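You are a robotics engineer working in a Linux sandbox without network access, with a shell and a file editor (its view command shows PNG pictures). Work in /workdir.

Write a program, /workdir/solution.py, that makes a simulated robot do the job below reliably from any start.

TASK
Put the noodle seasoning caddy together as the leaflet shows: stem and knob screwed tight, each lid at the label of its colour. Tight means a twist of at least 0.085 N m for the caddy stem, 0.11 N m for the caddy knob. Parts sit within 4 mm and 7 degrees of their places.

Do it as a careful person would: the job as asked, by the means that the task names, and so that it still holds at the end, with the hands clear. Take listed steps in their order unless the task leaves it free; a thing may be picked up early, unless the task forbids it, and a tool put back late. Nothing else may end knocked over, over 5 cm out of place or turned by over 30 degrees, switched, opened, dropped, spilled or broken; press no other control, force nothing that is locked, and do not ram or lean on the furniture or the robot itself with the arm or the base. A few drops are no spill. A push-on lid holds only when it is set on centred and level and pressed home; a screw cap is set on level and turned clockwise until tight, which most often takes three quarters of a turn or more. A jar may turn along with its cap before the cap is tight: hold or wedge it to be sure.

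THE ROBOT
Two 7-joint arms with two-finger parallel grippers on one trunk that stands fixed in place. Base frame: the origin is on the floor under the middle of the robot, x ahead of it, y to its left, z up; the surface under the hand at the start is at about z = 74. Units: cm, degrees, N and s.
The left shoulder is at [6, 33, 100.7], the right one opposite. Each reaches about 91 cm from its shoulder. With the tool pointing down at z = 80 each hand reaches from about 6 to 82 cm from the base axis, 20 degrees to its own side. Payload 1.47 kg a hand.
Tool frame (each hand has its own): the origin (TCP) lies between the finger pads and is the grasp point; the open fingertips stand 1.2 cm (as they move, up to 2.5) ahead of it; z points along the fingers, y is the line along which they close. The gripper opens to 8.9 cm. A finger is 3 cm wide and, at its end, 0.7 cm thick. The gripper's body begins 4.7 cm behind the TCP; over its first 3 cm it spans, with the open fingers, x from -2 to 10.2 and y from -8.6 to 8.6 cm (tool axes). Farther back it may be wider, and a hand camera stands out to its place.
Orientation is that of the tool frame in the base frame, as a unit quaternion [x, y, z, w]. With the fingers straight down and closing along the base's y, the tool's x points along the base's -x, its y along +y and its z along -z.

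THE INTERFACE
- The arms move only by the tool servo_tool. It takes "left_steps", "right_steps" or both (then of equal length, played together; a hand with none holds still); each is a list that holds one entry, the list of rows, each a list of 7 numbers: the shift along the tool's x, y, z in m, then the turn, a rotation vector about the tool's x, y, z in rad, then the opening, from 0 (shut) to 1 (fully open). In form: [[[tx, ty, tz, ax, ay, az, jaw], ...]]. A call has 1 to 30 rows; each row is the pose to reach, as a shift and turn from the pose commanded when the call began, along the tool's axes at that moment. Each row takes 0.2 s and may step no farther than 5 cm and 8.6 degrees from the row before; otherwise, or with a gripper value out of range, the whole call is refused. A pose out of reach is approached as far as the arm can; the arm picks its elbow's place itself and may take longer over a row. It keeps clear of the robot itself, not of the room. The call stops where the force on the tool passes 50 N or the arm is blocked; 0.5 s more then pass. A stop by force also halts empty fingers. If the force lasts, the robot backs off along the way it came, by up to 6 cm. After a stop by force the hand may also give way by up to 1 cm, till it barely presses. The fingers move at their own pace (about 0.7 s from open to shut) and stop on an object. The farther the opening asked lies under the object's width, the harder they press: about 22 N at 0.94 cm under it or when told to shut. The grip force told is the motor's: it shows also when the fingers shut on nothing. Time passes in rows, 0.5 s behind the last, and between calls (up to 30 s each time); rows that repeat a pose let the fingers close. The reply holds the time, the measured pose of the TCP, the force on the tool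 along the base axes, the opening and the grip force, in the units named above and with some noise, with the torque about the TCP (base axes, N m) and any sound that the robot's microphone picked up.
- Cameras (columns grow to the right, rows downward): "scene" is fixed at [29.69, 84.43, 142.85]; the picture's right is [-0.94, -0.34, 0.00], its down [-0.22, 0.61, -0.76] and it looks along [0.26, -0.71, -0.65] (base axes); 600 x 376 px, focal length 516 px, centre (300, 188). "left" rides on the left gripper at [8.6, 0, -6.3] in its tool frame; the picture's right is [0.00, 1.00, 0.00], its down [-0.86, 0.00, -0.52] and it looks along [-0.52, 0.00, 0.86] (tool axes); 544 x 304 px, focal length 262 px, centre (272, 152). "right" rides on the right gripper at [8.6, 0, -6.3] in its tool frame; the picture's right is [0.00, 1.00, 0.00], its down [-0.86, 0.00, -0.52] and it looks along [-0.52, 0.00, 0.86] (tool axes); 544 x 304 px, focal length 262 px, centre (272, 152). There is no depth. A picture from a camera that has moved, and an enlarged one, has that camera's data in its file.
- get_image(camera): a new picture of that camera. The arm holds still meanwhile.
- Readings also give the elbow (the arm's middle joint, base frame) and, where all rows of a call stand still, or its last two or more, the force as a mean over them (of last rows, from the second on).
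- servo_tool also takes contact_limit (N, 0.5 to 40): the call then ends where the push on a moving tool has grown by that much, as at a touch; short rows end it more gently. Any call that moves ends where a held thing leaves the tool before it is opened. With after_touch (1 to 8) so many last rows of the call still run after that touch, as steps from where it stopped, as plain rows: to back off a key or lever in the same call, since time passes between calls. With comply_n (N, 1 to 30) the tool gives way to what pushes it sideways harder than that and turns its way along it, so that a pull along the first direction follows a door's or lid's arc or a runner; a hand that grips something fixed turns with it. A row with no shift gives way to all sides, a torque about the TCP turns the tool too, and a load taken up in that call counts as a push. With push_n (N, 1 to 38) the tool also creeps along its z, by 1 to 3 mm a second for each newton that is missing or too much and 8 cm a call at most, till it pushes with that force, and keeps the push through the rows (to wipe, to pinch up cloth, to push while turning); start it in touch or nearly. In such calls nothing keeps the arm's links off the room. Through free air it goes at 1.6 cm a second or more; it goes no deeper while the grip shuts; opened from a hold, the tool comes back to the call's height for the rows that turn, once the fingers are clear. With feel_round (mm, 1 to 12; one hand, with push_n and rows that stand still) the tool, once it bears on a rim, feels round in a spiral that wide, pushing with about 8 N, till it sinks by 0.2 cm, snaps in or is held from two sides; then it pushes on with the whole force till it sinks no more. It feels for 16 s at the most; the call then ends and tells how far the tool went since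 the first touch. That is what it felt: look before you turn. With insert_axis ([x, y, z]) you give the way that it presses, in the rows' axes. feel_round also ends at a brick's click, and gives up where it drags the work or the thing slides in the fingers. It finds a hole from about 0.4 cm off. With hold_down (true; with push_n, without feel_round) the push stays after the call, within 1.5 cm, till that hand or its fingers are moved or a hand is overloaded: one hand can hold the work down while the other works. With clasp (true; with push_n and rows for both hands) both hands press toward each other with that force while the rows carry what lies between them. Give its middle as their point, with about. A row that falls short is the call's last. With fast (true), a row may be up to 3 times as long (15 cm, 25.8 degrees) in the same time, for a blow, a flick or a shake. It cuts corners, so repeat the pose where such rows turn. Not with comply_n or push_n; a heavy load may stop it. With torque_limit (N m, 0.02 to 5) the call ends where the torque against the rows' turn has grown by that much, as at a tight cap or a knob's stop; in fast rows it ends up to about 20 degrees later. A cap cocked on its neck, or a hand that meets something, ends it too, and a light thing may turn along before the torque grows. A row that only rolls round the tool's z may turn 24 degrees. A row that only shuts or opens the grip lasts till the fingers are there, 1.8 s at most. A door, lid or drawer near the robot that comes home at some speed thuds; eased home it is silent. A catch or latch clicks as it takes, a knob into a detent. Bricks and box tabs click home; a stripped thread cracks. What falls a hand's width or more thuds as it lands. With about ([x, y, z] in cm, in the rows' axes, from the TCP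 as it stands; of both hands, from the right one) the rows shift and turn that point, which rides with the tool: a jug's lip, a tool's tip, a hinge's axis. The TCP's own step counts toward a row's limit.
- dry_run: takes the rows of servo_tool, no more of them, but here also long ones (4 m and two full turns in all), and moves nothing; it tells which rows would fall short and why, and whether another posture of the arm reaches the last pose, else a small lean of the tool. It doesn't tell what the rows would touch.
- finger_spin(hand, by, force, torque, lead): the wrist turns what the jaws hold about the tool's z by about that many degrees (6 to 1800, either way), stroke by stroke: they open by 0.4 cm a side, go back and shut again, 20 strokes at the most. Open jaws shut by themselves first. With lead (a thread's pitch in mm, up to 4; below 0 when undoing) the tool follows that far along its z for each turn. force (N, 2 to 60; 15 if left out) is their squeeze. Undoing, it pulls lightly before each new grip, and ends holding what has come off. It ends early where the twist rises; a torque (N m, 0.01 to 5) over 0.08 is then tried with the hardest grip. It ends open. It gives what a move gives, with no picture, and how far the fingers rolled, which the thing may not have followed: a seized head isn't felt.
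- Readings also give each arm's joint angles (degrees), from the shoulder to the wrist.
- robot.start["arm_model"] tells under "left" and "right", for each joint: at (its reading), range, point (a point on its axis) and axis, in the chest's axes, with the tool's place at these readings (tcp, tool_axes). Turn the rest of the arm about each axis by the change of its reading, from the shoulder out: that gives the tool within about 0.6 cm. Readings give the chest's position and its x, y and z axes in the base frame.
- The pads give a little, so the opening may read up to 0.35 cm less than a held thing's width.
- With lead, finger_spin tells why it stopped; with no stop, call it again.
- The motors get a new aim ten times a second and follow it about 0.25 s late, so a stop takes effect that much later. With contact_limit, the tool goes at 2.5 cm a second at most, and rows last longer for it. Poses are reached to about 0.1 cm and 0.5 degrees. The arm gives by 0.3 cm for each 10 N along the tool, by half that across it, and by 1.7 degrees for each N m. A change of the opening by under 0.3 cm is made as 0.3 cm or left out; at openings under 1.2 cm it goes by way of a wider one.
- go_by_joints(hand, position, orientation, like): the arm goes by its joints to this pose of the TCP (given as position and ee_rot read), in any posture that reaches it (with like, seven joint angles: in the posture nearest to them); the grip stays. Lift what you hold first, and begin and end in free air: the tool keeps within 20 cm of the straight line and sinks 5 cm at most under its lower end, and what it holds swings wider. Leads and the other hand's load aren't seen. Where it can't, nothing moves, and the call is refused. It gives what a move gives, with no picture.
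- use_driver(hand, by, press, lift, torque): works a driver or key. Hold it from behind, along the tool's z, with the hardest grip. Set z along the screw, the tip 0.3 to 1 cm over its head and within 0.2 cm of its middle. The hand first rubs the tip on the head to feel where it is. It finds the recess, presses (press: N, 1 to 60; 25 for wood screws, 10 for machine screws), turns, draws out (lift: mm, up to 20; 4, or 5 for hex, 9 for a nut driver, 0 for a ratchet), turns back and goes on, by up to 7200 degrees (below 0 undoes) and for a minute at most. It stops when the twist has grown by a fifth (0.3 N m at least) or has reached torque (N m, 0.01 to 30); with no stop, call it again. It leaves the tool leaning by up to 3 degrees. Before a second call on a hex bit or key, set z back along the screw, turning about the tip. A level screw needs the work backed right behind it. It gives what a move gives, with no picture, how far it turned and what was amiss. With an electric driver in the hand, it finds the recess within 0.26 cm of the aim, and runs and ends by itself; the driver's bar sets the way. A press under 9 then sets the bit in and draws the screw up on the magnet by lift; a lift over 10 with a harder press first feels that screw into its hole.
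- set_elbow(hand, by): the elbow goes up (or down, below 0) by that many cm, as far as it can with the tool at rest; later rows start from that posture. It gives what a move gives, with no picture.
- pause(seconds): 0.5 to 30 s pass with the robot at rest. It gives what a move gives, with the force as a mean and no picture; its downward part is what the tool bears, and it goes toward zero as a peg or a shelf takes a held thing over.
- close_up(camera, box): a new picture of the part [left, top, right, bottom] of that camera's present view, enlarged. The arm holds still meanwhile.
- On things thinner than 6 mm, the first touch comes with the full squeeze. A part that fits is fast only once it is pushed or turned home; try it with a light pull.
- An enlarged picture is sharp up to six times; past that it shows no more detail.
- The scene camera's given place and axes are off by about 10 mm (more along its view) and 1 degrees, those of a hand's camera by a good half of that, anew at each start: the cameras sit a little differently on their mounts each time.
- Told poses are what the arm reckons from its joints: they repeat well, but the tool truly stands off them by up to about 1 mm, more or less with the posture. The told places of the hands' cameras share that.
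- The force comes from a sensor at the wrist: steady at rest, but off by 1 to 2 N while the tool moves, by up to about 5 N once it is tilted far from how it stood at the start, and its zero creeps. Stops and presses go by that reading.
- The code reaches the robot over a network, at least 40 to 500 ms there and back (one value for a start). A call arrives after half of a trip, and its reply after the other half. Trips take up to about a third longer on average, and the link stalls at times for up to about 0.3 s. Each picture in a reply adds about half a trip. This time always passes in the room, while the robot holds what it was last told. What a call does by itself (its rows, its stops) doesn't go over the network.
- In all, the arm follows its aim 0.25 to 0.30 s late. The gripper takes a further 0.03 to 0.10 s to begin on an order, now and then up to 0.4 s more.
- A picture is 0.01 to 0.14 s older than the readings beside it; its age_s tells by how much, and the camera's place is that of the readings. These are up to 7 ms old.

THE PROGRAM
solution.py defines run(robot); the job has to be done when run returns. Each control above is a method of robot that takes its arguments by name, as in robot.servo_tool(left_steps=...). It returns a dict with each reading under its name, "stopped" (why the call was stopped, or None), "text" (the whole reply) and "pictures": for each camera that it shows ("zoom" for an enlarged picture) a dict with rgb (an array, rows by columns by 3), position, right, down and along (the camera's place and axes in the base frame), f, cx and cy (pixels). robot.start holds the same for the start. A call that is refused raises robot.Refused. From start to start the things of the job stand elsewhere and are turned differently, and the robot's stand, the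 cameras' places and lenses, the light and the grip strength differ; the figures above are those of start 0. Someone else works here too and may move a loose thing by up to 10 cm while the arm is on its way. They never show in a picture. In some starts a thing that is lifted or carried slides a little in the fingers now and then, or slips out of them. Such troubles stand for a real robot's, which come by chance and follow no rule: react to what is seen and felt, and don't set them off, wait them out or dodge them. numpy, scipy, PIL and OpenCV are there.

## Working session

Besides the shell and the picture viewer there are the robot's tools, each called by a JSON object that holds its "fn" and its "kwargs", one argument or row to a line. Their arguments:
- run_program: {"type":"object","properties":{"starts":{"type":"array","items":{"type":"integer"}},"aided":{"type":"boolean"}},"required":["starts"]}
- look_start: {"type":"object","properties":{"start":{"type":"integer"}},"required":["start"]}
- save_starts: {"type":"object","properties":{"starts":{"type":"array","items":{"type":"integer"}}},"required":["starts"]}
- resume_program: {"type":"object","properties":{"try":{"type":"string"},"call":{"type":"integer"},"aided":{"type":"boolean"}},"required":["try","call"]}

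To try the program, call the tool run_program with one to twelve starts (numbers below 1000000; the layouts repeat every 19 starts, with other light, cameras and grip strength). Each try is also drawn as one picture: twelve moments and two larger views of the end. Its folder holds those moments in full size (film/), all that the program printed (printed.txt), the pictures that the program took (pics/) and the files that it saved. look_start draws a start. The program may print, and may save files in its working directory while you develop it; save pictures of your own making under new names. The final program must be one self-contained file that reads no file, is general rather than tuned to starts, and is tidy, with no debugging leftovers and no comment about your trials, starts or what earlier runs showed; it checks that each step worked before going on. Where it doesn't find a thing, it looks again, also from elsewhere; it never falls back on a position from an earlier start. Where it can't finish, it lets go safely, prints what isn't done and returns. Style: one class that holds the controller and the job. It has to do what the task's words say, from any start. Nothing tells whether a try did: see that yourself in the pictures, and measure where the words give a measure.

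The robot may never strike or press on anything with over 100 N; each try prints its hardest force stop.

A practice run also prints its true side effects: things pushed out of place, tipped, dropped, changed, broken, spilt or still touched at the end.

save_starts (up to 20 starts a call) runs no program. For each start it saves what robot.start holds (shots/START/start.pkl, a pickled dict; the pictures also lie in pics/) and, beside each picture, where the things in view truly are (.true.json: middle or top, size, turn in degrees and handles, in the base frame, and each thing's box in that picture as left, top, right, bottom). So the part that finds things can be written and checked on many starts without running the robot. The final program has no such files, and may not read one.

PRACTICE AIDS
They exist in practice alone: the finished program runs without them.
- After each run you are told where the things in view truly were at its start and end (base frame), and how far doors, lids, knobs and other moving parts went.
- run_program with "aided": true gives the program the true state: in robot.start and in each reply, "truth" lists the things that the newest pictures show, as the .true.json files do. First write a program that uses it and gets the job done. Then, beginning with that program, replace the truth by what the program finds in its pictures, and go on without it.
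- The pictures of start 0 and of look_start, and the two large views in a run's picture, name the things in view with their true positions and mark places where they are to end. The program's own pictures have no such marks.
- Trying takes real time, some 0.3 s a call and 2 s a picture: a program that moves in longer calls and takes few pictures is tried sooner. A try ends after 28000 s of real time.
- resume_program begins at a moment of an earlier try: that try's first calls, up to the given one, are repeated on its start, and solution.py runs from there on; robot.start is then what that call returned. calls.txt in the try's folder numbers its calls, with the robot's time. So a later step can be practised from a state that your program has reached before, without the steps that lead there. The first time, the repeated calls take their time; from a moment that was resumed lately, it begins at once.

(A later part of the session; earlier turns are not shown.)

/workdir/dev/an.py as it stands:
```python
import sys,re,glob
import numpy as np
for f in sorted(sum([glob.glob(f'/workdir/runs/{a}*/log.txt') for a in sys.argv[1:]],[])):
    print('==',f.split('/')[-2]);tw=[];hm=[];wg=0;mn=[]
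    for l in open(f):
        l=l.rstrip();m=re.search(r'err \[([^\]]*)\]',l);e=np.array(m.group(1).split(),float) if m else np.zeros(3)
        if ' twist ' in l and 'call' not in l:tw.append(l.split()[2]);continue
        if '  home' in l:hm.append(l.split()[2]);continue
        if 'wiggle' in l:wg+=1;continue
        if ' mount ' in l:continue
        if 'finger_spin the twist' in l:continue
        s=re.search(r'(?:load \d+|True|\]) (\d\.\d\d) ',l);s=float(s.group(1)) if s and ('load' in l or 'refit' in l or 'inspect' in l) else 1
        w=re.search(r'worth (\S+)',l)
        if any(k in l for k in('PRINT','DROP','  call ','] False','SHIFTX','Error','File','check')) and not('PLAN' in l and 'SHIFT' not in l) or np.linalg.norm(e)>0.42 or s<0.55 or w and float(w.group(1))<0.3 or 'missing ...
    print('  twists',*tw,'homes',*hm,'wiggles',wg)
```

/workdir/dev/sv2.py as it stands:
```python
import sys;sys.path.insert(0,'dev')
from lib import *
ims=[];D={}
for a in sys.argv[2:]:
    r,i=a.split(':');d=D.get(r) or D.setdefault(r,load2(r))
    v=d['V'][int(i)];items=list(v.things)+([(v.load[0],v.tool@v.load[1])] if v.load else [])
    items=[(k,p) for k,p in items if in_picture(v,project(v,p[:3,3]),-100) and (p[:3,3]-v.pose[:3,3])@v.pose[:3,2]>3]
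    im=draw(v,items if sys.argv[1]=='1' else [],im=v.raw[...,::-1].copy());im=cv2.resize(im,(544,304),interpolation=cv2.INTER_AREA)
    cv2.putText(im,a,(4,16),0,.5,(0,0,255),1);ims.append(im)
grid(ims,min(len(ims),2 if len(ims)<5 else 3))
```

{"fn": "run_program", "kwargs": {
  "starts": [38,58,59,60,61,62,63,64,65,66],
  "aided": true
}}

```text
start 38: the program ran to its end; ended at 1670 s after 780 calls; force stops 0; side effects: none; picture: runs/025_start38/film.png
truly, at the start (base frame, cm): caddy tray middle [52.8, 23.7, 75.5], turned -165.0 degrees; seasoning pot middle [63.7, 40.8, 77.4], turned -61.0 degrees; red pot lid middle [57.6, -9.1, 74.8], turned 119.0 degrees; stopper spoon middle [72.8, 13.1, 74.9], turned 19.0 degrees; seasoning pot middle [72.5, 50.1, 77.4], turned -77.0 degrees; yellow pot lid middle [45.2, 4.9, 74.8], turned 140.0 degrees; stopper spoon middle [44.3, -2.2, 74.9], turned -6.0 degrees; seasoning pot middle [42.4, 40.8, 77.4], turned 139.0 degrees; blue pot lid middle [46.4, -18.7, 74.8], turned 74.0 degrees; stopper spoon middle [72.2, 19.7, 74.9], turned -90.0 degrees; seasoning pot middle [54.7, 43.1, 77.4], turned 101.0 degrees; green pot lid middle [55.5, 5.8, 74.8], turned 83.0 degrees; stopper spoon middle [76.9, -7.8, 74.9], turned -6.0 degrees; caddy stem middle [68.3, 7.4, 80.3], turned -99.0 degrees; caddy knob middle [71.6, 33.6, 75.7], turned -127.0 degrees; spoon block middle [69.5, -10.5, 77.9], turned -90.0 degrees
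truly, at the end (base frame, cm): caddy tray middle [52.8, 24.1, 75.5], turned -166.0 degrees; seasoning pot middle [49.7, 18.8, 79.0], turned -15.0 degrees; red pot lid middle [56.0, 29.4, 82.5], turned -136.0 degrees; stopper spoon middle [49.7, 18.8, 80.8], turned -167.0 degrees; seasoning pot middle [56.0, 29.4, 79.0], turned 58.0 degrees; yellow pot lid middle [47.6, 27.1, 82.5], turned 44.0 degrees; stopper spoon middle [58.0, 21.0, 80.8], turned -148.0 degrees; seasoning pot middle [58.0, 20.9, 79.0], turned 89.0 degrees; blue pot lid middle [58.1, 21.0, 82.5], turned 89.0 degrees; stopper spoon middle [56.0, 29.4, 80.8], turned -64.0 degrees; seasoning pot middle [47.6, 27.2, 79.0], turned 7.0 degrees; green pot lid middle [49.7, 18.7, 82.5], turned 7.0 degrees; stopper spoon middle [47.6, 27.1, 80.8], turned -176.0 degrees; caddy stem middle [52.8, 24.1, 81.9], turned 20.0 degrees; caddy knob middle [52.8, 24.1, 88.9], turned -32.0 degrees
Setback: the pot has left the fingers
Setback: the pot isn't where it was
Setback: the spoon has left the fingers
The caddy is put together.

start 58: the program ran to its end; ended at 1182 s after 604 calls; force stops 0; side effects: none; picture: runs/025_start58/film.png
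truly, at the start (base frame, cm): caddy tray middle [57.3, 26.2, 75.5], turned -92.0 degrees; seasoning pot middle [56.6, 43.8, 77.4], turned -10.0 degrees; red pot lid middle [58.6, 0.5, 74.8], turned 142.0 degrees; stopper spoon middle [78.6, -2.9, 74.9], turned 20.0 degrees; seasoning pot middle [41.5, 28.3, 77.4], turned -124.0 degrees; yellow pot lid middle [41.1, 13.5, 74.8], turned -37.0 degrees; stopper spoon middle [66.4, 4.9, 74.9], turned 95.0 degrees; seasoning pot middle [47.3, 47.4, 77.4], turned 83.0 degrees; blue pot lid middle [44.7, 4.8, 74.8], turned -89.0 degrees; stopper spoon middle [77.8, -8.7, 74.9], turned 40.0 degrees; seasoning pot middle [65.0, 57.3, 77.4], turned 112.0 degrees; green pot lid middle [56.8, 8.9, 74.8], turned -93.0 degrees; stopper spoon middle [67.7, -21.0, 74.9], turned -175.0 degrees; caddy stem middle [66.1, 13.1, 80.3], turned -103.0 degrees; caddy knob middle [72.5, 38.8, 75.7], turned -85.0 degrees; spoon block middle [69.5, -5.5, 77.9], turned -90.0 degrees
truly, at the end (base frame, cm): caddy tray middle [57.0, 26.2, 75.5], turned -95.0 degrees; seasoning pot middle [61.8, 30.1, 79.0], turned 18.0 degrees; red pot lid middle [58.6, 0.5, 74.8], turned 142.0 degrees; stopper spoon middle [78.6, -2.9, 74.9], turned 20.0 degrees; seasoning pot middle [52.4, 22.2, 79.0], turned 96.0 degrees; yellow pot lid middle [41.1, 13.5, 74.8], turned -37.0 degrees; stopper spoon middle [66.4, 4.9, 74.9], turned 95.0 degrees; seasoning pot middle [61.0, 21.6, 79.0], turned 39.0 degrees; blue pot lid middle [44.7, 4.8, 74.8], turned -89.0 degrees; stopper spoon middle [77.8, -8.7, 74.9], turned 40.0 degrees; seasoning pot middle [82.2, 65.1, 77.4], turned 179.0 degrees; green pot lid middle [56.8, 8.9, 74.8], turned -93.0 degrees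; stopper spoon middle [67.7, -21.0, 74.9], turned -175.0 degrees; caddy stem middle [57.0, 26.2, 81.9], turned 18.0 degrees; caddy knob middle [57.0, 26.2, 88.9], turned 13.0 degrees
Setback: the pot has left the fingers
Setback: no grip reaches the pot
Setback: no grip reaches the pot
Setback: no grip reaches the pot
Setback: no grip reaches the pot
Setback: no grip reaches the pot
Setback: no grip reaches the pot
Setback: no grip reaches the pot
Setback: no grip reaches the pot
Setback: no grip reaches the pot
Setback: no grip reaches the pot
Setback: no grip reaches the pot
Setback: no grip reaches the pot
Setback: no grip reaches the pot
Setback: no grip reaches the pot
Setback: no grip reaches the pot
Not done: pot, green lid, yellow lid, blue lid, red lid, spoon, spoon, spoon, spoon

start 59: the program ran to its end; ended at 1487 s after 596 calls; force stops 0; side effects: none; picture: runs/025_start59/film.png
truly, at the start (base frame, cm): caddy tray middle [43.4, 19.4, 75.5], turned -94.0 degrees; seasoning pot middle [39.0, 38.5, 77.4], turned -133.0 degrees; red pot lid middle [42.3, -9.5, 74.8], turned 97.0 degrees; stopper spoon middle [60.0, 15.9, 74.9], turned 1.0 degrees; seasoning pot middle [26.0, 28.9, 77.4], turned -84.0 degrees; yellow pot lid middle [27.5, -0.7, 74.8], turned 170.0 degrees; stopper spoon middle [50.8, -23.5, 74.9], turned 37.0 degrees; seasoning pot middle [47.7, 51.1, 77.4], turned 165.0 degrees; blue pot lid middle [32.4, -10.3, 74.8], turned -30.0 degrees; stopper spoon middle [59.5, -3.2, 74.9], turned 4.0 degrees; seasoning pot middle [58.7, 53.4, 77.4], turned -133.0 degrees; green pot lid middle [41.5, 0.4, 74.8], turned -13.0 degrees; stopper spoon middle [44.5, -18.6, 75.2], turned -65.0 degrees; caddy stem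 middle [48.4, 0.6, 80.3], turned -98.0 degrees; caddy knob middle [55.6, 37.2, 75.7], turned 167.0 degrees; spoon block middle [54.5, -10.5, 77.9], turned -90.0 degrees
truly, at the end (base frame, cm): caddy tray middle [43.3, 19.8, 75.5], turned -100.0 degrees; seasoning pot middle [46.8, 14.7, 79.0], turned -174.0 degrees; red pot lid middle [39.9, 24.7, 82.5], turned 156.0 degrees; stopper spoon middle [46.8, 14.7, 80.8], turned -117.0 degrees; seasoning pot middle [48.3, 23.2, 79.0], turned -44.0 degrees; yellow pot lid middle [38.4, 16.4, 82.5], turned 89.0 degrees; stopper spoon middle [48.4, 23.2, 80.8], turned -88.0 degrees; seasoning pot middle [39.8, 24.7, 79.0], turned -94.0 degrees; blue pot lid middle [48.4, 23.2, 82.5], turned 60.0 degrees; stopper spoon middle [39.9, 24.7, 80.8], turned -18.0 degrees; seasoning pot middle [38.3, 16.3, 79.0], turned 67.0 degrees; green pot lid middle [46.8, 14.7, 82.5], turned 18.0 degrees; stopper spoon middle [38.4, 16.4, 80.8], turned -66.0 degrees; caddy stem middle [43.3, 19.8, 81.9], turned 22.0 degrees; caddy knob middle [43.3, 19.8, 88.9], turned -114.0 degrees
The caddy is put together.

start 60: the program ran to its end; ended at 1352 s after 578 calls; force stops 0; side effects: none; picture: runs/025_start60/film.png
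truly, at the start (base frame, cm): caddy tray middle [48.1, 20.3, 75.5], turned -88.0 degrees; seasoning pot middle [40.9, 43.8, 77.4], turned -177.0 degrees; red pot lid middle [45.2, -5.5, 74.8], turned -81.0 degrees; stopper spoon middle [62.8, -7.7, 74.9], turned 63.0 degrees; seasoning pot middle [33.5, 58.8, 77.4], turned -7.0 degrees; yellow pot lid middle [38.5, 6.1, 74.8], turned -89.0 degrees; stopper spoon middle [43.8, -16.6, 74.9], turned 154.0 degrees; seasoning pot middle [30.7, 20.1, 77.4], turned 128.0 degrees; blue pot lid middle [34.4, -6.7, 74.8], turned 173.0 degrees; stopper spoon middle [61.7, 10.9, 74.9], turned -43.0 degrees; seasoning pot middle [53.0, 44.0, 77.4], turned 156.0 degrees; green pot lid middle [51.8, 5.8, 74.8], turned -86.0 degrees; stopper spoon middle [47.6, -9.7, 75.6], turned 14.0 degrees; caddy stem middle [59.5, 5.1, 80.3], turned -88.0 degrees; caddy knob middle [56.6, 34.8, 75.7], turned 151.0 degrees; spoon block middle [56.5, -19.1, 77.9], turned -92.0 degrees
truly, at the end (base frame, cm): caddy tray middle [48.2, 20.2, 75.5], turned -91.0 degrees; seasoning pot middle [44.0, 24.6, 79.0], turned -106.0 degrees; red pot lid middle [44.0, 24.5, 82.5], turned 17.0 degrees; stopper spoon middle [44.0, 24.5, 80.8], turned -12.0 degrees; seasoning pot middle [52.6, 24.4, 79.0], turned -7.0 degrees; yellow pot lid middle [43.9, 15.9, 82.5], turned -149.0 degrees; stopper spoon middle [43.8, 16.0, 80.8], turned -138.0 degrees; seasoning pot middle [52.4, 15.9, 79.0], turned 137.0 degrees; blue pot lid middle [52.6, 24.3, 82.5], turned -97.0 degrees; stopper spoon middle [52.5, 24.3, 80.8], turned -91.0 degrees; seasoning pot middle [43.8, 15.9, 79.0], turned 15.0 degrees; green pot lid middle [52.4, 15.8, 82.5], turned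 -177.0 degrees; stopper spoon middle [52.3, 15.8, 80.8], turned -82.0 degrees; caddy stem middle [48.2, 20.2, 81.9], turned 34.0 degrees; caddy knob middle [48.2, 20.2, 88.9], turned -83.0 degrees
The caddy is put together.

start 61: the program ran to its end; ended at 1316 s after 538 calls; force stops 0; side effects: none; picture: runs/025_start61/film.png
truly, at the start (base frame, cm): caddy tray middle [48.7, 18.6, 75.5], turned -92.0 degrees; seasoning pot middle [44.0, 34.6, 77.4], turned 115.0 degrees; red pot lid middle [54.6, -19.6, 74.8], turned -11.0 degrees; stopper spoon middle [39.3, -19.1, 74.9], turned -101.0 degrees; seasoning pot middle [66.8, 35.1, 77.4], turned 103.0 degrees; yellow pot lid middle [43.9, -0.8, 74.8], turned -145.0 degrees; stopper spoon middle [62.5, 8.5, 74.9], turned -139.0 degrees; seasoning pot middle [56.0, 36.9, 77.4], turned 69.0 degrees; blue pot lid middle [43.7, -11.1, 74.8], turned -104.0 degrees; stopper spoon middle [69.4, 13.1, 74.9], turned -64.0 degrees; seasoning pot middle [60.2, 50.7, 77.4], turned -12.0 degrees; green pot lid middle [52.3, -10.9, 74.8], turned 21.0 degrees; stopper spoon middle [33.7, -13.0, 74.8], turned 88.0 degrees; caddy stem middle [64.1, 1.1, 80.3], turned -52.0 degrees; caddy knob middle [70.9, 23.5, 75.7], turned 69.0 degrees; spoon block middle [64.5, -15.5, 77.9], turned -90.0 degrees
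truly, at the end (base frame, cm): caddy tray middle [48.9, 18.6, 75.5], turned -97.0 degrees; seasoning pot middle [44.1, 14.9, 79.0], turned -22.0 degrees; red pot lid middle [45.2, 23.4, 82.5], turned -28.0 degrees; stopper spoon middle [44.1, 14.9, 80.8], turned -158.0 degrees; seasoning pot middle [45.3, 23.4, 79.0], turned 176.0 degrees; yellow pot lid middle [44.1, 14.9, 82.5], turned 118.0 degrees; stopper spoon middle [45.2, 23.4, 80.8], turned -18.0 degrees; seasoning pot middle [53.8, 22.3, 79.0], turned 82.0 degrees; blue pot lid middle [53.8, 22.3, 82.5], turned -41.0 degrees; stopper spoon middle [52.6, 13.8, 80.8], turned -145.0 degrees; seasoning pot middle [52.6, 13.9, 79.0], turned -59.0 degrees; green pot lid middle [52.6, 13.8, 82.5], turned 35.0 degrees; stopper spoon middle [53.9, 22.3, 80.8], turned -82.0 degrees; caddy stem middle [48.9, 18.6, 81.9], turned 71.0 degrees; caddy knob middle [48.9, 18.6, 88.9], turned -170.0 degrees
The caddy is put together.

start 62: the program ran to its end; ended at 1350 s after 589 calls; force stops 0; side effects: none; picture: runs/025_start62/film.png
truly, at the start (base frame, cm): caddy tray middle [35.6, 26.9, 75.5], turned -75.0 degrees; seasoning pot middle [38.2, 47.1, 77.4], turned 55.0 degrees; red pot lid middle [40.0, -2.3, 74.8], turned -103.0 degrees; stopper spoon middle [61.2, 3.2, 74.9], turned 176.0 degrees; seasoning pot middle [45.1, 59.6, 77.4], turned -153.0 degrees; yellow pot lid middle [27.2, 5.4, 74.8], turned 108.0 degrees; stopper spoon middle [51.8, 17.6, 74.9], turned -67.0 degrees; seasoning pot middle [67.4, 51.6, 77.4], turned -164.0 degrees; blue pot lid middle [34.0, -12.1, 74.8], turned -172.0 degrees; stopper spoon middle [59.7, -20.4, 74.9], turned 154.0 degrees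; seasoning pot middle [53.0, 25.2, 77.4], turned -179.0 degrees; green pot lid middle [45.8, 6.9, 74.8], turned -101.0 degrees; stopper spoon middle [49.8, -21.1, 74.9], turned 150.0 degrees; caddy stem middle [59.6, 19.6, 80.3], turned -102.0 degrees; caddy knob middle [54.0, 41.5, 75.7], turned -162.0 degrees; spoon block middle [54.5, -5.5, 77.9], turned -90.0 degrees
truly, at the end (base frame, cm): caddy tray middle [35.3, 27.3, 75.5], turned -85.0 degrees; seasoning pot middle [40.0, 23.4, 79.0], turned 11.0 degrees; red pot lid middle [30.9, 31.2, 82.5], turned -79.0 degrees; stopper spoon middle [31.5, 22.7, 80.8], turned -130.0 degrees; seasoning pot middle [39.3, 31.9, 79.0], turned -138.0 degrees; yellow pot lid middle [31.5, 22.6, 82.5], turned 33.0 degrees; stopper spoon middle [39.9, 23.3, 80.8], turned -94.0 degrees; seasoning pot middle [30.8, 31.2, 79.0], turned -84.0 degrees; blue pot lid middle [39.3, 31.9, 82.5], turned -67.0 degrees; stopper spoon middle [30.9, 31.1, 80.8], turned -11.0 degrees; seasoning pot middle [31.5, 22.6, 79.0], turned 120.0 degrees; green pot lid middle [39.9, 23.4, 82.5], turned -137.0 degrees; stopper spoon middle [39.3, 31.9, 80.8], turned -85.0 degrees; caddy stem middle [35.3, 27.3, 81.9], turned -3.0 degrees; caddy knob middle [35.3, 27.3, 88.9], turned -82.0 degrees
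Setback: the fingers missed the pot
The caddy is put together.

start 63: the program ran to its end; ended at 2231 s after 1282 calls; force stops 0; side effects: none; picture: runs/025_start63/film.png
truly, at the start (base frame, cm): caddy tray middle [57.2, 8.3, 75.5], turned -89.0 degrees; seasoning pot middle [62.3, 29.4, 77.4], turned 156.0 degrees; red pot lid middle [58.9, -21.4, 74.8], turned -99.0 degrees; stopper spoon middle [73.0, 10.8, 74.9], turned -16.0 degrees; seasoning pot middle [58.5, 48.5, 77.4], turned 54.0 degrees; yellow pot lid middle [42.1, -5.4, 74.8], turned 76.0 degrees; stopper spoon middle [77.9, -24.4, 74.9], turned 131.0 degrees; seasoning pot middle [71.2, 27.0, 77.4], turned 0.0 degrees; blue pot lid middle [44.3, -17.0, 74.8], turned 44.0 degrees; stopper spoon middle [68.6, -32.9, 74.9], turned 64.0 degrees; seasoning pot middle [45.5, 24.1, 77.4], turned -22.0 degrees; green pot lid middle [60.6, -7.8, 74.8], turned -113.0 degrees; stopper spoon middle [65.3, -13.8, 74.9], turned -2.0 degrees; caddy stem middle [69.6, -4.3, 80.3], turned -93.0 degrees; caddy knob middle [71.9, 37.0, 75.7], turned -140.0 degrees; spoon block middle [69.5, -20.5, 77.9], turned -90.0 degrees
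truly, at the end (base frame, cm): caddy tray middle [56.9, 8.7, 75.5], turned -98.0 degrees; seasoning pot middle [52.1, 5.0, 79.0], turned -2.0 degrees; red pot lid middle [63.6, -19.4, 76.8], turned 7.0 degrees; stopper spoon middle [73.0, 10.8, 74.9], turned -16.0 degrees; seasoning pot middle [61.8, 12.3, 79.0], turned 65.0 degrees; yellow pot lid middle [52.1, 5.0, 82.5], turned -13.0 degrees; stopper spoon middle [77.9, -24.4, 74.9], turned 131.0 degrees; seasoning pot middle [53.2, 13.7, 79.0], turned 99.0 degrees; blue pot lid middle [61.9, 12.3, 82.5], turned 116.0 degrees; stopper spoon middle [68.6, -32.9, 74.9], turned 64.0 degrees; seasoning pot middle [60.6, 3.8, 79.0], turned -40.0 degrees; green pot lid middle [60.7, 3.7, 82.5], turned -145.0 degrees; stopper spoon middle [64.3, -13.3, 75.2], turned -7.0 degrees; caddy stem middle [56.9, 8.7, 81.9], turned 33.0 degrees; caddy knob middle [56.9, 8.7, 88.9], turned -89.0 degrees
Setback: the red lid has left the fingers
Setback: the red lid has left the fingers
Setback: the red lid isn't where it seemed to be
Setback: the red lid isn't where it seemed to be
Setback: no red lid is to be seen
Setback: no red lid is to be seen
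Setback: no red lid is to be seen
Setback: no red lid is to be seen
Setback: no red lid is to be seen
Setback: no red lid is to be seen
Setback: no red lid is to be seen
Setback: no red lid is to be seen
Setback: no red lid is to be seen
Setback: no red lid is to be seen
Setback: no red lid is to be seen
Setback: no red lid is to be seen
Not done: red lid, spoon, spoon, spoon, spoon

start 64: the program ran to its end; ended at 1629 s after 646 calls; force stops 0; side effects: none; picture: runs/025_start64/film.png
truly, at the start (base frame, cm): caddy tray middle [48.0, 10.0, 75.5], turned -90.0 degrees; seasoning pot middle [31.9, 5.8, 77.4], turned -134.0 degrees; red pot lid middle [44.0, -12.7, 74.8], turned -92.0 degrees; stopper spoon middle [64.4, 17.0, 74.9], turned 32.0 degrees; seasoning pot middle [32.8, 22.3, 77.4], turned 38.0 degrees; yellow pot lid middle [31.6, -9.1, 74.8], turned -84.0 degrees; stopper spoon middle [28.0, -16.4, 74.9], turned -157.0 degrees; seasoning pot middle [46.0, 28.3, 77.4], turned -136.0 degrees; blue pot lid middle [40.1, -23.1, 74.8], turned -105.0 degrees; stopper spoon middle [62.5, 2.4, 74.9], turned -54.0 degrees; seasoning pot middle [47.0, 39.5, 77.4], turned -78.0 degrees; green pot lid middle [49.0, -5.0, 74.8], turned -90.0 degrees; stopper spoon middle [50.0, -7.2, 75.8], turned 13.0 degrees; caddy stem middle [56.6, -7.2, 80.3], turned -115.0 degrees; caddy knob middle [61.0, 37.6, 75.7], turned -154.0 degrees; spoon block middle [59.5, -20.5, 77.9], turned -90.0 degrees
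truly, at the end (base frame, cm): caddy tray middle [47.8, 10.3, 75.5], turned -98.0 degrees; seasoning pot middle [44.2, 15.2, 79.0], turned -72.0 degrees; red pot lid middle [44.2, 15.1, 82.5], turned -1.0 degrees; stopper spoon middle [43.1, 6.8, 80.8], turned -171.0 degrees; seasoning pot middle [52.6, 13.9, 79.0], turned 89.0 degrees; yellow pot lid middle [43.0, 6.8, 82.5], turned -123.0 degrees; stopper spoon middle [52.6, 13.9, 80.8], turned -156.0 degrees; seasoning pot middle [43.0, 6.7, 79.0], turned 96.0 degrees; blue pot lid middle [52.6, 13.9, 82.5], turned -93.0 degrees; stopper spoon middle [44.2, 15.1, 80.8], turned -30.0 degrees; seasoning pot middle [51.5, 5.4, 79.0], turned -119.0 degrees; green pot lid middle [51.6, 5.4, 82.5], turned -68.0 degrees; stopper spoon middle [51.5, 5.4, 80.8], turned -76.0 degrees; caddy stem middle [47.8, 10.3, 81.9], turned -4.0 degrees; caddy knob middle [47.8, 10.3, 88.9], turned -84.0 degrees
Setback: the fingers missed the pot
The caddy is put together.

start 65: the program ran to its end; ended at 1398 s after 652 calls; force stops 0; side effects: none; picture: runs/025_start65/film.png
truly, at the start (base frame, cm): caddy tray middle [52.2, 18.5, 75.5], turned 81.0 degrees; seasoning pot middle [45.8, 59.7, 77.4], turned 32.0 degrees; red pot lid middle [49.1, -16.5, 74.8], turned -69.0 degrees; stopper spoon middle [29.1, 11.3, 75.2], turned -146.0 degrees; seasoning pot middle [47.7, 39.9, 77.4], turned -113.0 degrees; yellow pot lid middle [33.1, 5.3, 74.8], turned -123.0 degrees; stopper spoon middle [65.8, -5.7, 74.9], turned -173.0 degrees; seasoning pot middle [63.6, 49.7, 77.4], turned 86.0 degrees; blue pot lid middle [46.9, -7.3, 74.8], turned -114.0 degrees; stopper spoon middle [59.3, 9.1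, 75.9], turned 158.0 degrees; seasoning pot middle [38.0, 36.0, 77.4], turned -91.0 degrees; green pot lid middle [50.0, 2.6, 74.8], turned -108.0 degrees; stopper spoon middle [49.4, -22.9, 74.9], turned 89.0 degrees; caddy stem middle [68.7, 12.2, 80.3], turned -54.0 degrees; caddy knob middle [62.9, 32.9, 75.7], turned 171.0 degrees; spoon block middle [59.5, -10.5, 77.9], turned -90.0 degrees
truly, at the end (base frame, cm): caddy tray middle [52.2, 18.6, 75.5], turned 71.0 degrees; seasoning pot middle [49.6, 24.1, 79.0], turned 79.0 degrees; red pot lid middle [54.9, 13.0, 82.5], turned -77.0 degrees; stopper spoon middle [49.5, 24.1, 80.8], turned -50.0 degrees; seasoning pot middle [54.9, 13.0, 79.0], turned -161.0 degrees; yellow pot lid middle [57.8, 21.2, 82.5], turned -83.0 degrees; stopper spoon middle [46.7, 15.9, 80.8], turned 174.0 degrees; seasoning pot middle [46.7, 15.9, 79.0], turned -43.0 degrees; blue pot lid middle [46.8, 15.9, 82.5], turned 158.0 degrees; stopper spoon middle [57.8, 21.2, 80.8], turned 95.0 degrees; seasoning pot middle [57.7, 21.2, 79.0], turned -80.0 degrees; green pot lid middle [49.6, 24.1, 82.5], turned 62.0 degrees; stopper spoon middle [54.9, 13.1, 80.8], turned 164.0 degrees; caddy stem middle [52.2, 18.6, 81.9], turned 48.0 degrees; caddy knob middle [52.2, 18.6, 88.9], turned -109.0 degrees
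Setback: the fingers missed the pot
The caddy is put together.

start 66: the program ran to its end; ended at 1592 s after 654 calls; force stops 0; side effects: none; picture: runs/025_start66/film.png
truly, at the start (base frame, cm): caddy tray middle [52.9, 17.1, 75.5], turned 63.0 degrees; seasoning pot middle [52.9, 42.3, 77.4], turned 59.0 degrees; red pot lid middle [50.9, -12.5, 74.8], turned -85.0 degrees; stopper spoon middle [44.6, -24.0, 74.9], turned 141.0 degrees; seasoning pot middle [38.4, 54.7, 77.4], turned -6.0 degrees; yellow pot lid middle [31.6, 1.4, 74.8], turned 48.0 degrees; stopper spoon middle [53.5, -21.7, 74.9], turned -177.0 degrees; seasoning pot middle [32.2, 19.2, 77.4], turned 115.0 degrees; blue pot lid middle [35.5, -18.9, 74.8], turned 166.0 degrees; stopper spoon middle [40.6, -7.6, 74.9], turned -49.0 degrees; seasoning pot middle [38.5, 36.6, 77.4], turned 123.0 degrees; green pot lid middle [49.6, -1.6, 74.8], turned -95.0 degrees; stopper spoon middle [66.3, -9.0, 74.9], turned -8.0 degrees; caddy stem middle [58.0, -4.4, 80.3], turned -125.0 degrees; caddy knob middle [57.9, 33.8, 75.7], turned 64.0 degrees; spoon block middle [61.9, -19.3, 77.9], turned -82.0 degrees
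truly, at the end (base frame, cm): caddy tray middle [52.2, 17.4, 75.5], turned 57.0 degrees; seasoning pot middle [58.2, 18.6, 79.0], turned 36.0 degrees; red pot lid middle [53.5, 11.5, 82.5], turned 82.0 degrees; stopper spoon middle [58.2, 18.6, 80.8], turned -59.0 degrees; seasoning pot middle [46.3, 16.2, 79.0], turned 161.0 degrees; yellow pot lid middle [58.2, 18.6, 82.5], turned 105.0 degrees; stopper spoon middle [51.0, 23.3, 80.8], turned -62.0 degrees; seasoning pot middle [53.6, 11.4, 79.0], turned 73.0 degrees; blue pot lid middle [46.4, 16.2, 82.5], turned -28.0 degrees; stopper spoon middle [53.6, 11.4, 80.8], turned -179.0 degrees; seasoning pot middle [51.0, 23.4, 79.0], turned -150.0 degrees; green pot lid middle [51.0, 23.4, 82.5], turned 22.0 degrees; stopper spoon middle [46.4, 16.3, 80.8], turned -179.0 degrees; caddy stem middle [52.2, 17.4, 81.9], turned 6.0 degrees; caddy knob middle [52.2, 17.4, 88.9], turned 149.0 degrees
Setback: the stem won't go into its place
The caddy is put together.
```

```bash
cd /workdir; python dev/an.py 025 | awk '!s[substr($0,index($0,"]")+1)]++' | cut -c1-210 | sed 's/np.float64//g; s/array//g' | head -90
```

```text
== 025_start38
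  [581] DROP pot after 7.3s from [54.94 43.01 74. ] at [56.11 35.34 93.49] open 0.0 stopped in row 4 (left hand): the held thing left the tool; the commanded pose is now th
  [581] PRINT Setback: the pot has left the fingers
  [672] refit pot [57] False 0.16 [63.59 40.5 74. ] err [-0.01 -0.1 0.7 ]
  [672] PRINT Setback: the pot isn't where it was
  [736] refit pot [71] True 0.60 [72.44 49.52 74. ] err [-0.06 -0.58 0. ]
  [779] refit pot [75] True 0.46 [67.77 42.04 76.7 ] err [ 0.02 -0.31 0.04]
  [829] refit pot [80] True 0.44 [72.27 32.76 76.7 ] err [-0.26 -0.34 0. ]
  [880] PRINT feels_open True
  [989] refit pot [94] True 0.46 [72.23 47.8 74. ] err [0.03 0. 0. ]
  [1266] load 120 0.93 d [-0.09 0.1 0.21] tilt 6.5 w 2.53 err [-0.15 -0.08 -0.46]
  [1474] DROP spoon after 9.9s from [ 76.6 -10.45 75.24] at [62.97 3.08 83.22] open 0.0 stopped in row 6 (right hand): the held thing left the tool; the commanded pose is n
  [1474] PRINT Setback: the spoon has left the fingers
  [1670] PRINT The caddy is put together.
  twists 0.16 0.17 homes -0.12 -0.28 -0.34 -0.25 wiggles 0
== 025_start58
  [698] DROP pot after 9.5s from [65.21 57.11 74. ] at [61.34 46.58 93.98] open 0.0 stopped in row 16 (left hand): the held thing left the tool; the commanded pose is now t
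  [740] PRINT Setback: no grip reaches the pot
  [1182] PRINT Not done: pot, green lid, yellow lid, blue lid, red lid, spoon, spoon, spoon, spoon
  twists 0.15 0.18 homes wiggles 0
== 025_start59
  twists 0.18 0.18 homes -0.37 -0.12 -0.13 -0.08 wiggles 0
== 025_start60
  [202] PLAN spoon lyin [ 48.12 -12.16] left SHIFT [33. 39.] worth 0.23 w 2.8 open 4.6 z 77.9 yaw -169 lean [ 3. 14.] call 116
  twists 0.13 0.17 homes -0.17 -0.17 -0.16 -0.15 wiggles 0
== 025_start61
  [972] load 70 0.54 d [-0.04 -0.01 -0. ] tilt 0.0 w 5.48 err [-0.07 0.12 0.03]
  twists 0.15 0.35 homes -0.13 -0.12 -0.14 -0.14 wiggles 1
== 025_start62
  [645] PRINT Setback: the fingers missed the pot
  [773] load 66 0.66 d [-0.33 0. 0.37] tilt 0.0 w 5.4 err [ 0.09 -0.29 -0.32]
  [1132] PLAN spoon lyin [61.47 5.61] left SEAT [31.38 22.53] worth 0.29 w 2.5 open 3.4 z 77.5 yaw -96 lean [ 5. -32.] call 476
  [1231] load 106 0.65 d [-0.23 0.05 0.25] tilt 4.7 w 2.52 err [-0.41 -0.12 -0.2 ]
  twists 0.13 0.17 homes -0.15 -0.13 -0.15 -0.18 wiggles 1
== 025_start63
  [218] load 33 0.53 d [0.16 0.04 0.05] tilt 0.0 w 1.6 err [-0.08 -0.02 -0.06]
  [757] load 54 0.73 d [-0.23 -0.09 0.79] tilt 0.0 w 5.27 err [-0.15 -0.26 -0.3 ]
  [930] DROP red after 7.9s from [ 58.83 -21.29 74. ] at [56.95 -9.68 93.55] open 0.0 stopped in row 6 (right hand): the held thing left the tool; the commanded pose is now
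  [930] PRINT Setback: the red lid has left the fingers
  [1013] DROP red after 10.0s from [ 62.61 -23.56 75.6 ] at [ 57.64 -18.76 86.79] open 0.0 stopped in row 4 (left hand): the held thing left the tool; the commanded pose is
  [1060] PRINT Setback: the red lid isn't where it seemed to be
  [1225] recognise [112, 119, 126, 133] missing ['red'] tray(57,9) leaflet(84,10) block(69,-21) spoon(72,9) spoon(80,-23) spoon(71,-34) spoon(64,-16)
  [1225] PRINT Setback: no red lid is to be seen
  [1314] recognise [136, 143, 150, 157] missing ['red'] tray(57,9) leaflet(84,10) block(69,-21) spoon(72,9) spoon(80,-23) spoon(71,-34) spoon(64,-16)
  [1406] recognise [160, 167, 174, 181] missing ['red'] tray(57,9) leaflet(84,10) block(69,-21) spoon(72,9) spoon(80,-23) spoon(71,-34) spoon(64,-16)
  [1498] recognise [184, 191, 198, 205] missing ['red'] tray(57,9) leaflet(84,10) block(69,-21) spoon(72,9) spoon(80,-23) spoon(71,-34) spoon(64,-16)
  [1593] recognise [208, 215, 222, 229] missing ['red'] tray(57,9) leaflet(84,10) block(69,-21) spoon(72,9) spoon(80,-23) spoon(71,-34) spoon(64,-16)
  [1678] recognise [232, 239, 246, 253] missing ['red'] tray(57,9) leaflet(84,10) block(69,-21) spoon(72,9) spoon(80,-23) spoon(71,-34) spoon(64,-16)
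  [1767] recognise [256, 263, 270, 277] missing ['red'] tray(57,9) leaflet(84,10) block(69,-21) spoon(72,9) spoon(80,-23) spoon(71,-34) spoon(64,-16)
  [1857] recognise [280, 287, 294, 301] missing ['red'] tray(57,9) leaflet(84,10) block(69,-21) spoon(72,9) spoon(80,-23) spoon(71,-34) spoon(64,-16)
  [1948] recognise [304, 311, 318, 325] missing ['red'] tray(57,9) leaflet(84,10) block(69,-21) spoon(72,9) spoon(80,-23) spoon(71,-34) spoon(64,-16)
  [2040] recognise [328, 335, 342, 349] missing ['red'] tray(57,9) leaflet(84,10) block(69,-21) spoon(72,9) spoon(80,-23) spoon(71,-34) spoon(64,-16)
  [2134] recognise [352, 359, 366, 373] missing ['red'] tray(57,9) leaflet(84,10) block(69,-21) spoon(72,9) spoon(80,-23) spoon(71,-34) spoon(64,-16)
  [2221] recognise [376, 383, 390, 397] missing ['red'] tray(57,9) leaflet(84,10) block(69,-21) spoon(72,9) spoon(80,-23) spoon(71,-34) spoon(64,-16)
  [2231] PRINT Not done: red lid, spoon, spoon, spoon, spoon
  twists 0.14 0.17 homes wiggles 2
== 025_start64
  twists 0.14 0.27 homes -0.15 -0.12 -0.13 -0.12 wiggles 0
== 025_start65
  [200] load 32 0.77 d [-0.29 0.08 0.33] tilt 7.0 w 2.5 err [-0.05 -0.19 -0.48]
  twists 0.15 0.23 homes -0.17 -0.13 -0.16 -0.13 wiggles 0
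== 025_start66
  [229] load 33 0.83 d [-0.16 0.16 -0.67] tilt 0.0 w 1.59 err [0.05 0.1 0.62]
  [263] load 36 0.77 d [-0.04 0.02 -0.28] tilt 0.0 w 1.59 err [0.11 0.15 0.74]
  [297] load 39 0.74 d [ 0.09 0. -0.08] tilt 0.0 w 1.59 err [0.06 0.16 0.59]
  [325] PRINT Setback: the stem won't go into its place
  [335] load 42 0.97 d [ 0.23 -0.06 0.03] tilt 0.0 w 1.55 err [0.29 0.05 0.3 ]
  twists 0.17 0.17 homes -0.17 -0.18 -0.17 -0.16 wiggles 6
```

View /workdir/runs/025_start58/film.png

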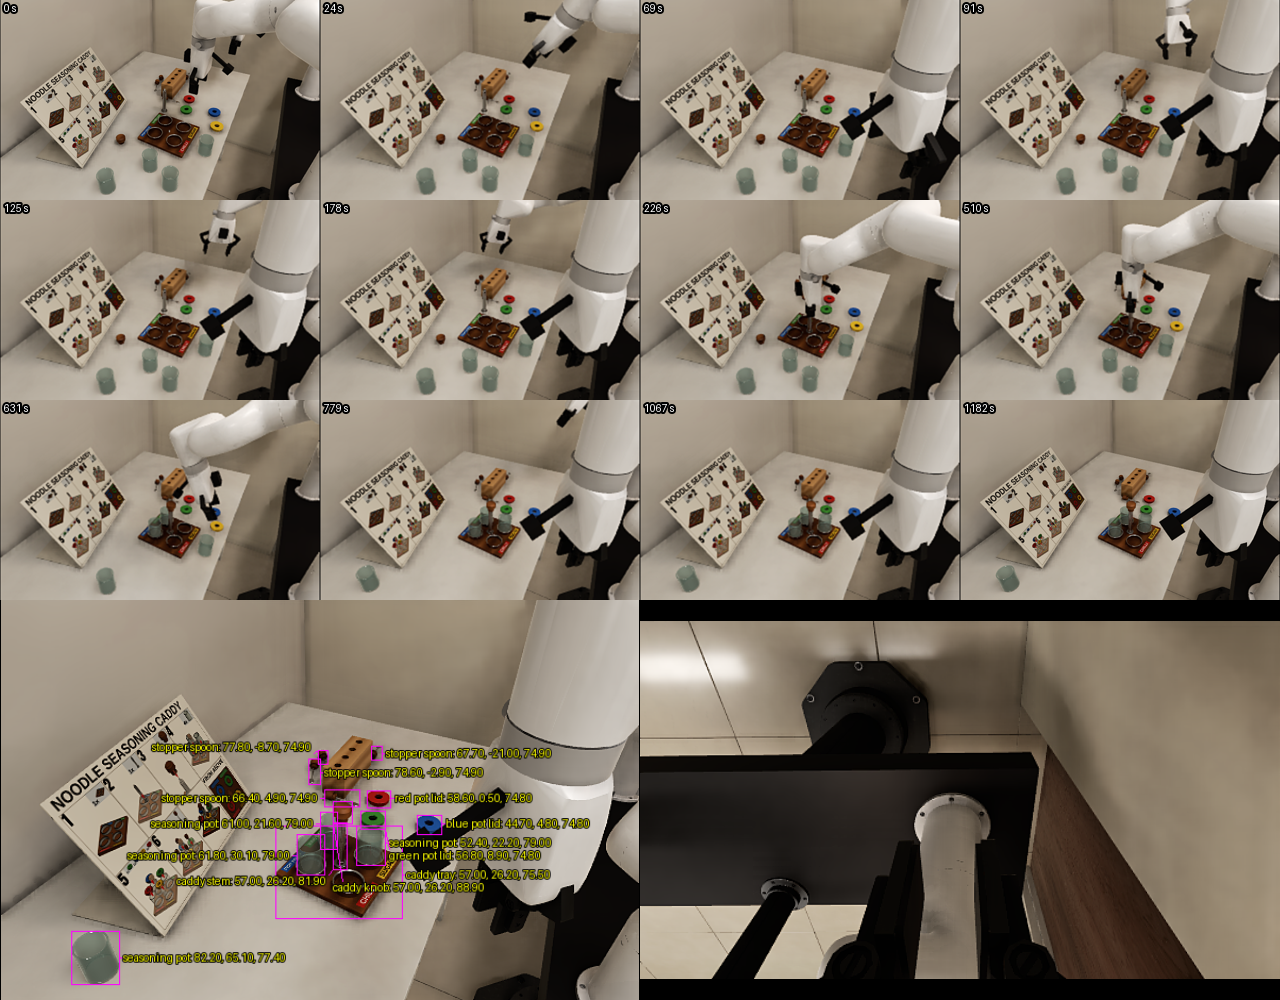

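```bash
cd /workdir && f(){ cut -c1-200 | sed 's/np.float64//g; s/array//g'; }; sed -n '/DROP red after 7.9/,/^\[11[0-9][0-9]\]/p' runs/025_start63/log.txt | f; sed -n '/DROP pot/,/no grip/p' runs/025_start58/log.txt | f; sed -n '/PLAN stem/,/won.t go/p' runs/025_start66/log.txt | f | head -24; for s in 62 64 65; do grep -B3 -A4 "missed the pot" runs/025_start$s/log.txt | grep -E "refit|shut|recog" | f; done; python dev/sv2.py 1 025_start63:82 025_start63:83 025_start63:92 025_start63:93 025_start66:32 025_start66:33
```

```text
[930] DROP red after 7.9s from [ 58.83 -21.29  74.  ] at [56.95 -9.68 93.55] open 0.0 stopped in row 6 (right hand): the held thing left the tool; the commanded pose is now the measured one ['heard: t
[930] PRINT Setback: the red lid has left the fingers
[957]   tray [70, 77] True 0.93 (([56.77,  8.67]), (81.8), ([-0.13, -0.03,  0.  ]))
[957]   seats DDDDDDDDD-----
[957] recognise [70, 77] missing [] tray(57,9) leaflet(84,10) block(69,-21) red(63,-23) spoon(72,9) spoon(80,-23) spoon(64,-16) spoon(71,-34)
[977]   inspect red 79 upturned [ 62.79 -23.51  75.6 ] axis [ 0. -0. -1.] 0.78 err [-0.11  0.09  0.  ]
[987]   inspect spoon 81 lying [ 63.97 -15.76  75.25] axis [-0.12 -0.99  0.04] 0.76 err [-0.05 -0.03 -0.05]
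[987] PLAN red uptu [ 62.79 -23.51] left SHIFT [ 54. -15.] worth 0.43 w 5.5 open 6.5 z 77.0 yaw 170 lean [41. -7.] call 397
[995]   refit red [83] True 0.77 [ 62.61 -23.56  75.6 ] err [-0.29  0.04  0.  ]
[1003]   shut 5.31 [ 61.81 -23.31  76.99] [2.4, 1.0, -0.7]
[1013] DROP red after 10.0s from [ 62.61 -23.56  75.6 ] at [ 57.64 -18.76  86.79] open 0.0 stopped in row 4 (left hand): the held thing left the tool; the commanded pose is now the measured one ['hear
[1013] PRINT Setback: the red lid has left the fingers
[1043]   tray [84, 91] True 0.93 (([56.78,  8.66]), (81.8), ([-0.12, -0.04,  0.  ]))
[1043]   seats DDDDDDDDD-----
[1043] recognise [84, 91] missing [] tray(57,9) leaflet(84,10) block(69,-21) red(64,-21) spoon(72,9) spoon(80,-23) spoon(71,-34) spoon(64,-16)
[1060] PRINT Setback: the red lid isn't where it seemed to be
[1103]   ELBOW go_by_joints [ -4.3  -41.2  127.39] model [ -4.21 -41.55 128.1 ] tool [ 36.98  -7.15 110.02] 40 [22. 18.] bend 50 [ 38.9 -36.5   0.8 138.    0.5  49.9  -0.5]
[698] DROP pot after 9.5s from [65.21 57.11 74.  ] at [61.34 46.58 93.98] open 0.0 stopped in row 16 (left hand): the held thing left the tool; the commanded pose is now the measured one ['heard: thud
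[698] PRINT Setback: the pot has left the fingers
[726]   tray [54, 61] True 0.82 (([56.97, 26.19]), (85.0), ([-0.03, -0.01,  0.  ]))
[726]   seats DDDDD---------
[726] recognise [54, 61] missing [] tray(57,26) leaflet(82,35) block(69,-6) red(59,0) yellow(41,13) green(57,9) blue(45,5) pot(82,65) spoon(79,-5) spoon(67,-19) spoon(69,5) spoon(79,-11)
[740] PRINT feels_open True
[740]   inspect pot 63 standing [82.14 65.09 74.  ] axis [0. 0. 1.] 0.72 err [-0.06 -0.01  0.  ]
[740] PRINT Setback: no grip reaches the pot
[199] PLAN stem stan [58.07 -4.44] right SEAT [53.03 17.06] worth 1.00 w 1.6 open 3.8 z 85.1 yaw 30 lean [0. 0.] call 107
[209]   refit stem [31] True 0.90 [58.13 -4.38 74.  ] err [ 0.13  0.02 -0.05]
[219]   shut 1.59 [58.1  -4.43 85.16] [-0.4, 0.1, 0.4]
[229]   load 33 0.83 d [-0.16  0.16 -0.67] tilt 0.0 w 1.59 err [0.05 0.1  0.62]
[229]   tray [34] True 0.77 (([53.13, 17.21]), (62.4), ([0.23, 0.11, 0.  ]))
[237]   down True [53.09 17.27 76.79] [-1.1, -0.6, 0.3]
[254]   wiggle None [53.03 17.38 76.6 ] [0.0, -5.7, 8.6]
[256]   press (5,) {} [53.03 17.4  76.6 ] [2.0, -3.1, 4.5]
[263]   load 36 0.77 d [-0.04  0.02 -0.28] tilt 0.0 w 1.59 err [0.11 0.15 0.74]
[263]   tray [37] True 0.68 (([52.71, 17.52]), (61.8), ([0.21, 0.12, 0.  ]))
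[271]   down True [52.73 17.42 76.86] [-0.2, 0.0, 0.4]
[288]   wiggle None [52.8  17.57 76.63] [-0.6, -5.2, 7.6]
[290]   press (5,) {} [52.78 17.56 76.63] [0.2, -3.3, 4.2]
[297]   load 39 0.74 d [ 0.09  0.   -0.08] tilt 0.0 w 1.59 err [0.06 0.16 0.59]
[297]   tray [40] True 0.68 (([52.68, 17.72]), (63.0), ([0.18, 0.12, 0.  ]))
[305]   down True [52.57 17.75 76.7 ] [-0.2, 0.5, 0.5]
[322]   wiggle None [52.54 17.58 76.49] [1.3, -0.8, 8.3]
[324]   press (5,) {} [52.53 17.58 76.49] [3.0, 1.2, 3.3]
[325] PRINT Setback: the stem won't go into its place
[391] PLAN stem stan [57.95 -4.58] left SEAT [52.18 17.21] worth 1.00 w 1.6 open 3.8 z 85.1 yaw -40 lean [0. 0.] call 200
[400]   refit stem [54] True 0.93 [58.01 -4.6  74.  ] err [ 0.01 -0.   -0.05]
[410]   shut 1.55 [57.97 -4.61 85.09] [1.0, 0.5, -0.4]
[420]   load 56 0.63 d [-0.08  0.05 -0.32] tilt 0.0 w 1.55 err [ 0.03 -0.02  0.3 ]
[420]   tray [57] True 0.96 (([52.08, 17.23]), (63.8), ([-0.02, -0.07,  0.  ]))
[635]   refit pot [49] True 0.59 [53.22 25.09 74.  ] err [ 0.22 -0.11  0.  ]
[675] recognise [50, 57] missing [] tray(35,27) leaflet(65,21) block(55,-6) red(40,-2) yellow(27,5) green(46,7) blue(34,-12) pot(58,23) pot(67,52) spoon(61,-18) spoon(61,6) spoon(50,17) spoon(51,-19)
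[677]   refit pot [46] True 0.65 [47.24 39.51 74.  ] err [0.24 0.01 0.  ]
[724] recognise [47, 54] missing [] tray(48,10) leaflet(74,10) block(60,-20) red(44,-13) yellow(32,-9) green(49,-5) blue(40,-23) pot(46,28) pot(41,40) pot(32,6) pot(33,22) spoon(61,1) spoon(57,30) spo
[677]   refit pot [54] True 0.71 [46.02 59.83 74.  ] err [0.22 0.13 0.  ]
[715] recognise [55, 62] missing [] tray(52,19) leaflet(73,12) block(60,-10) red(49,-16) yellow(33,6) green(50,3) blue(47,-7) pot(40,67) pot(64,50) spoon(66,-3) spoon(39,0) spoon(52,-23) spoon(28,13)
```

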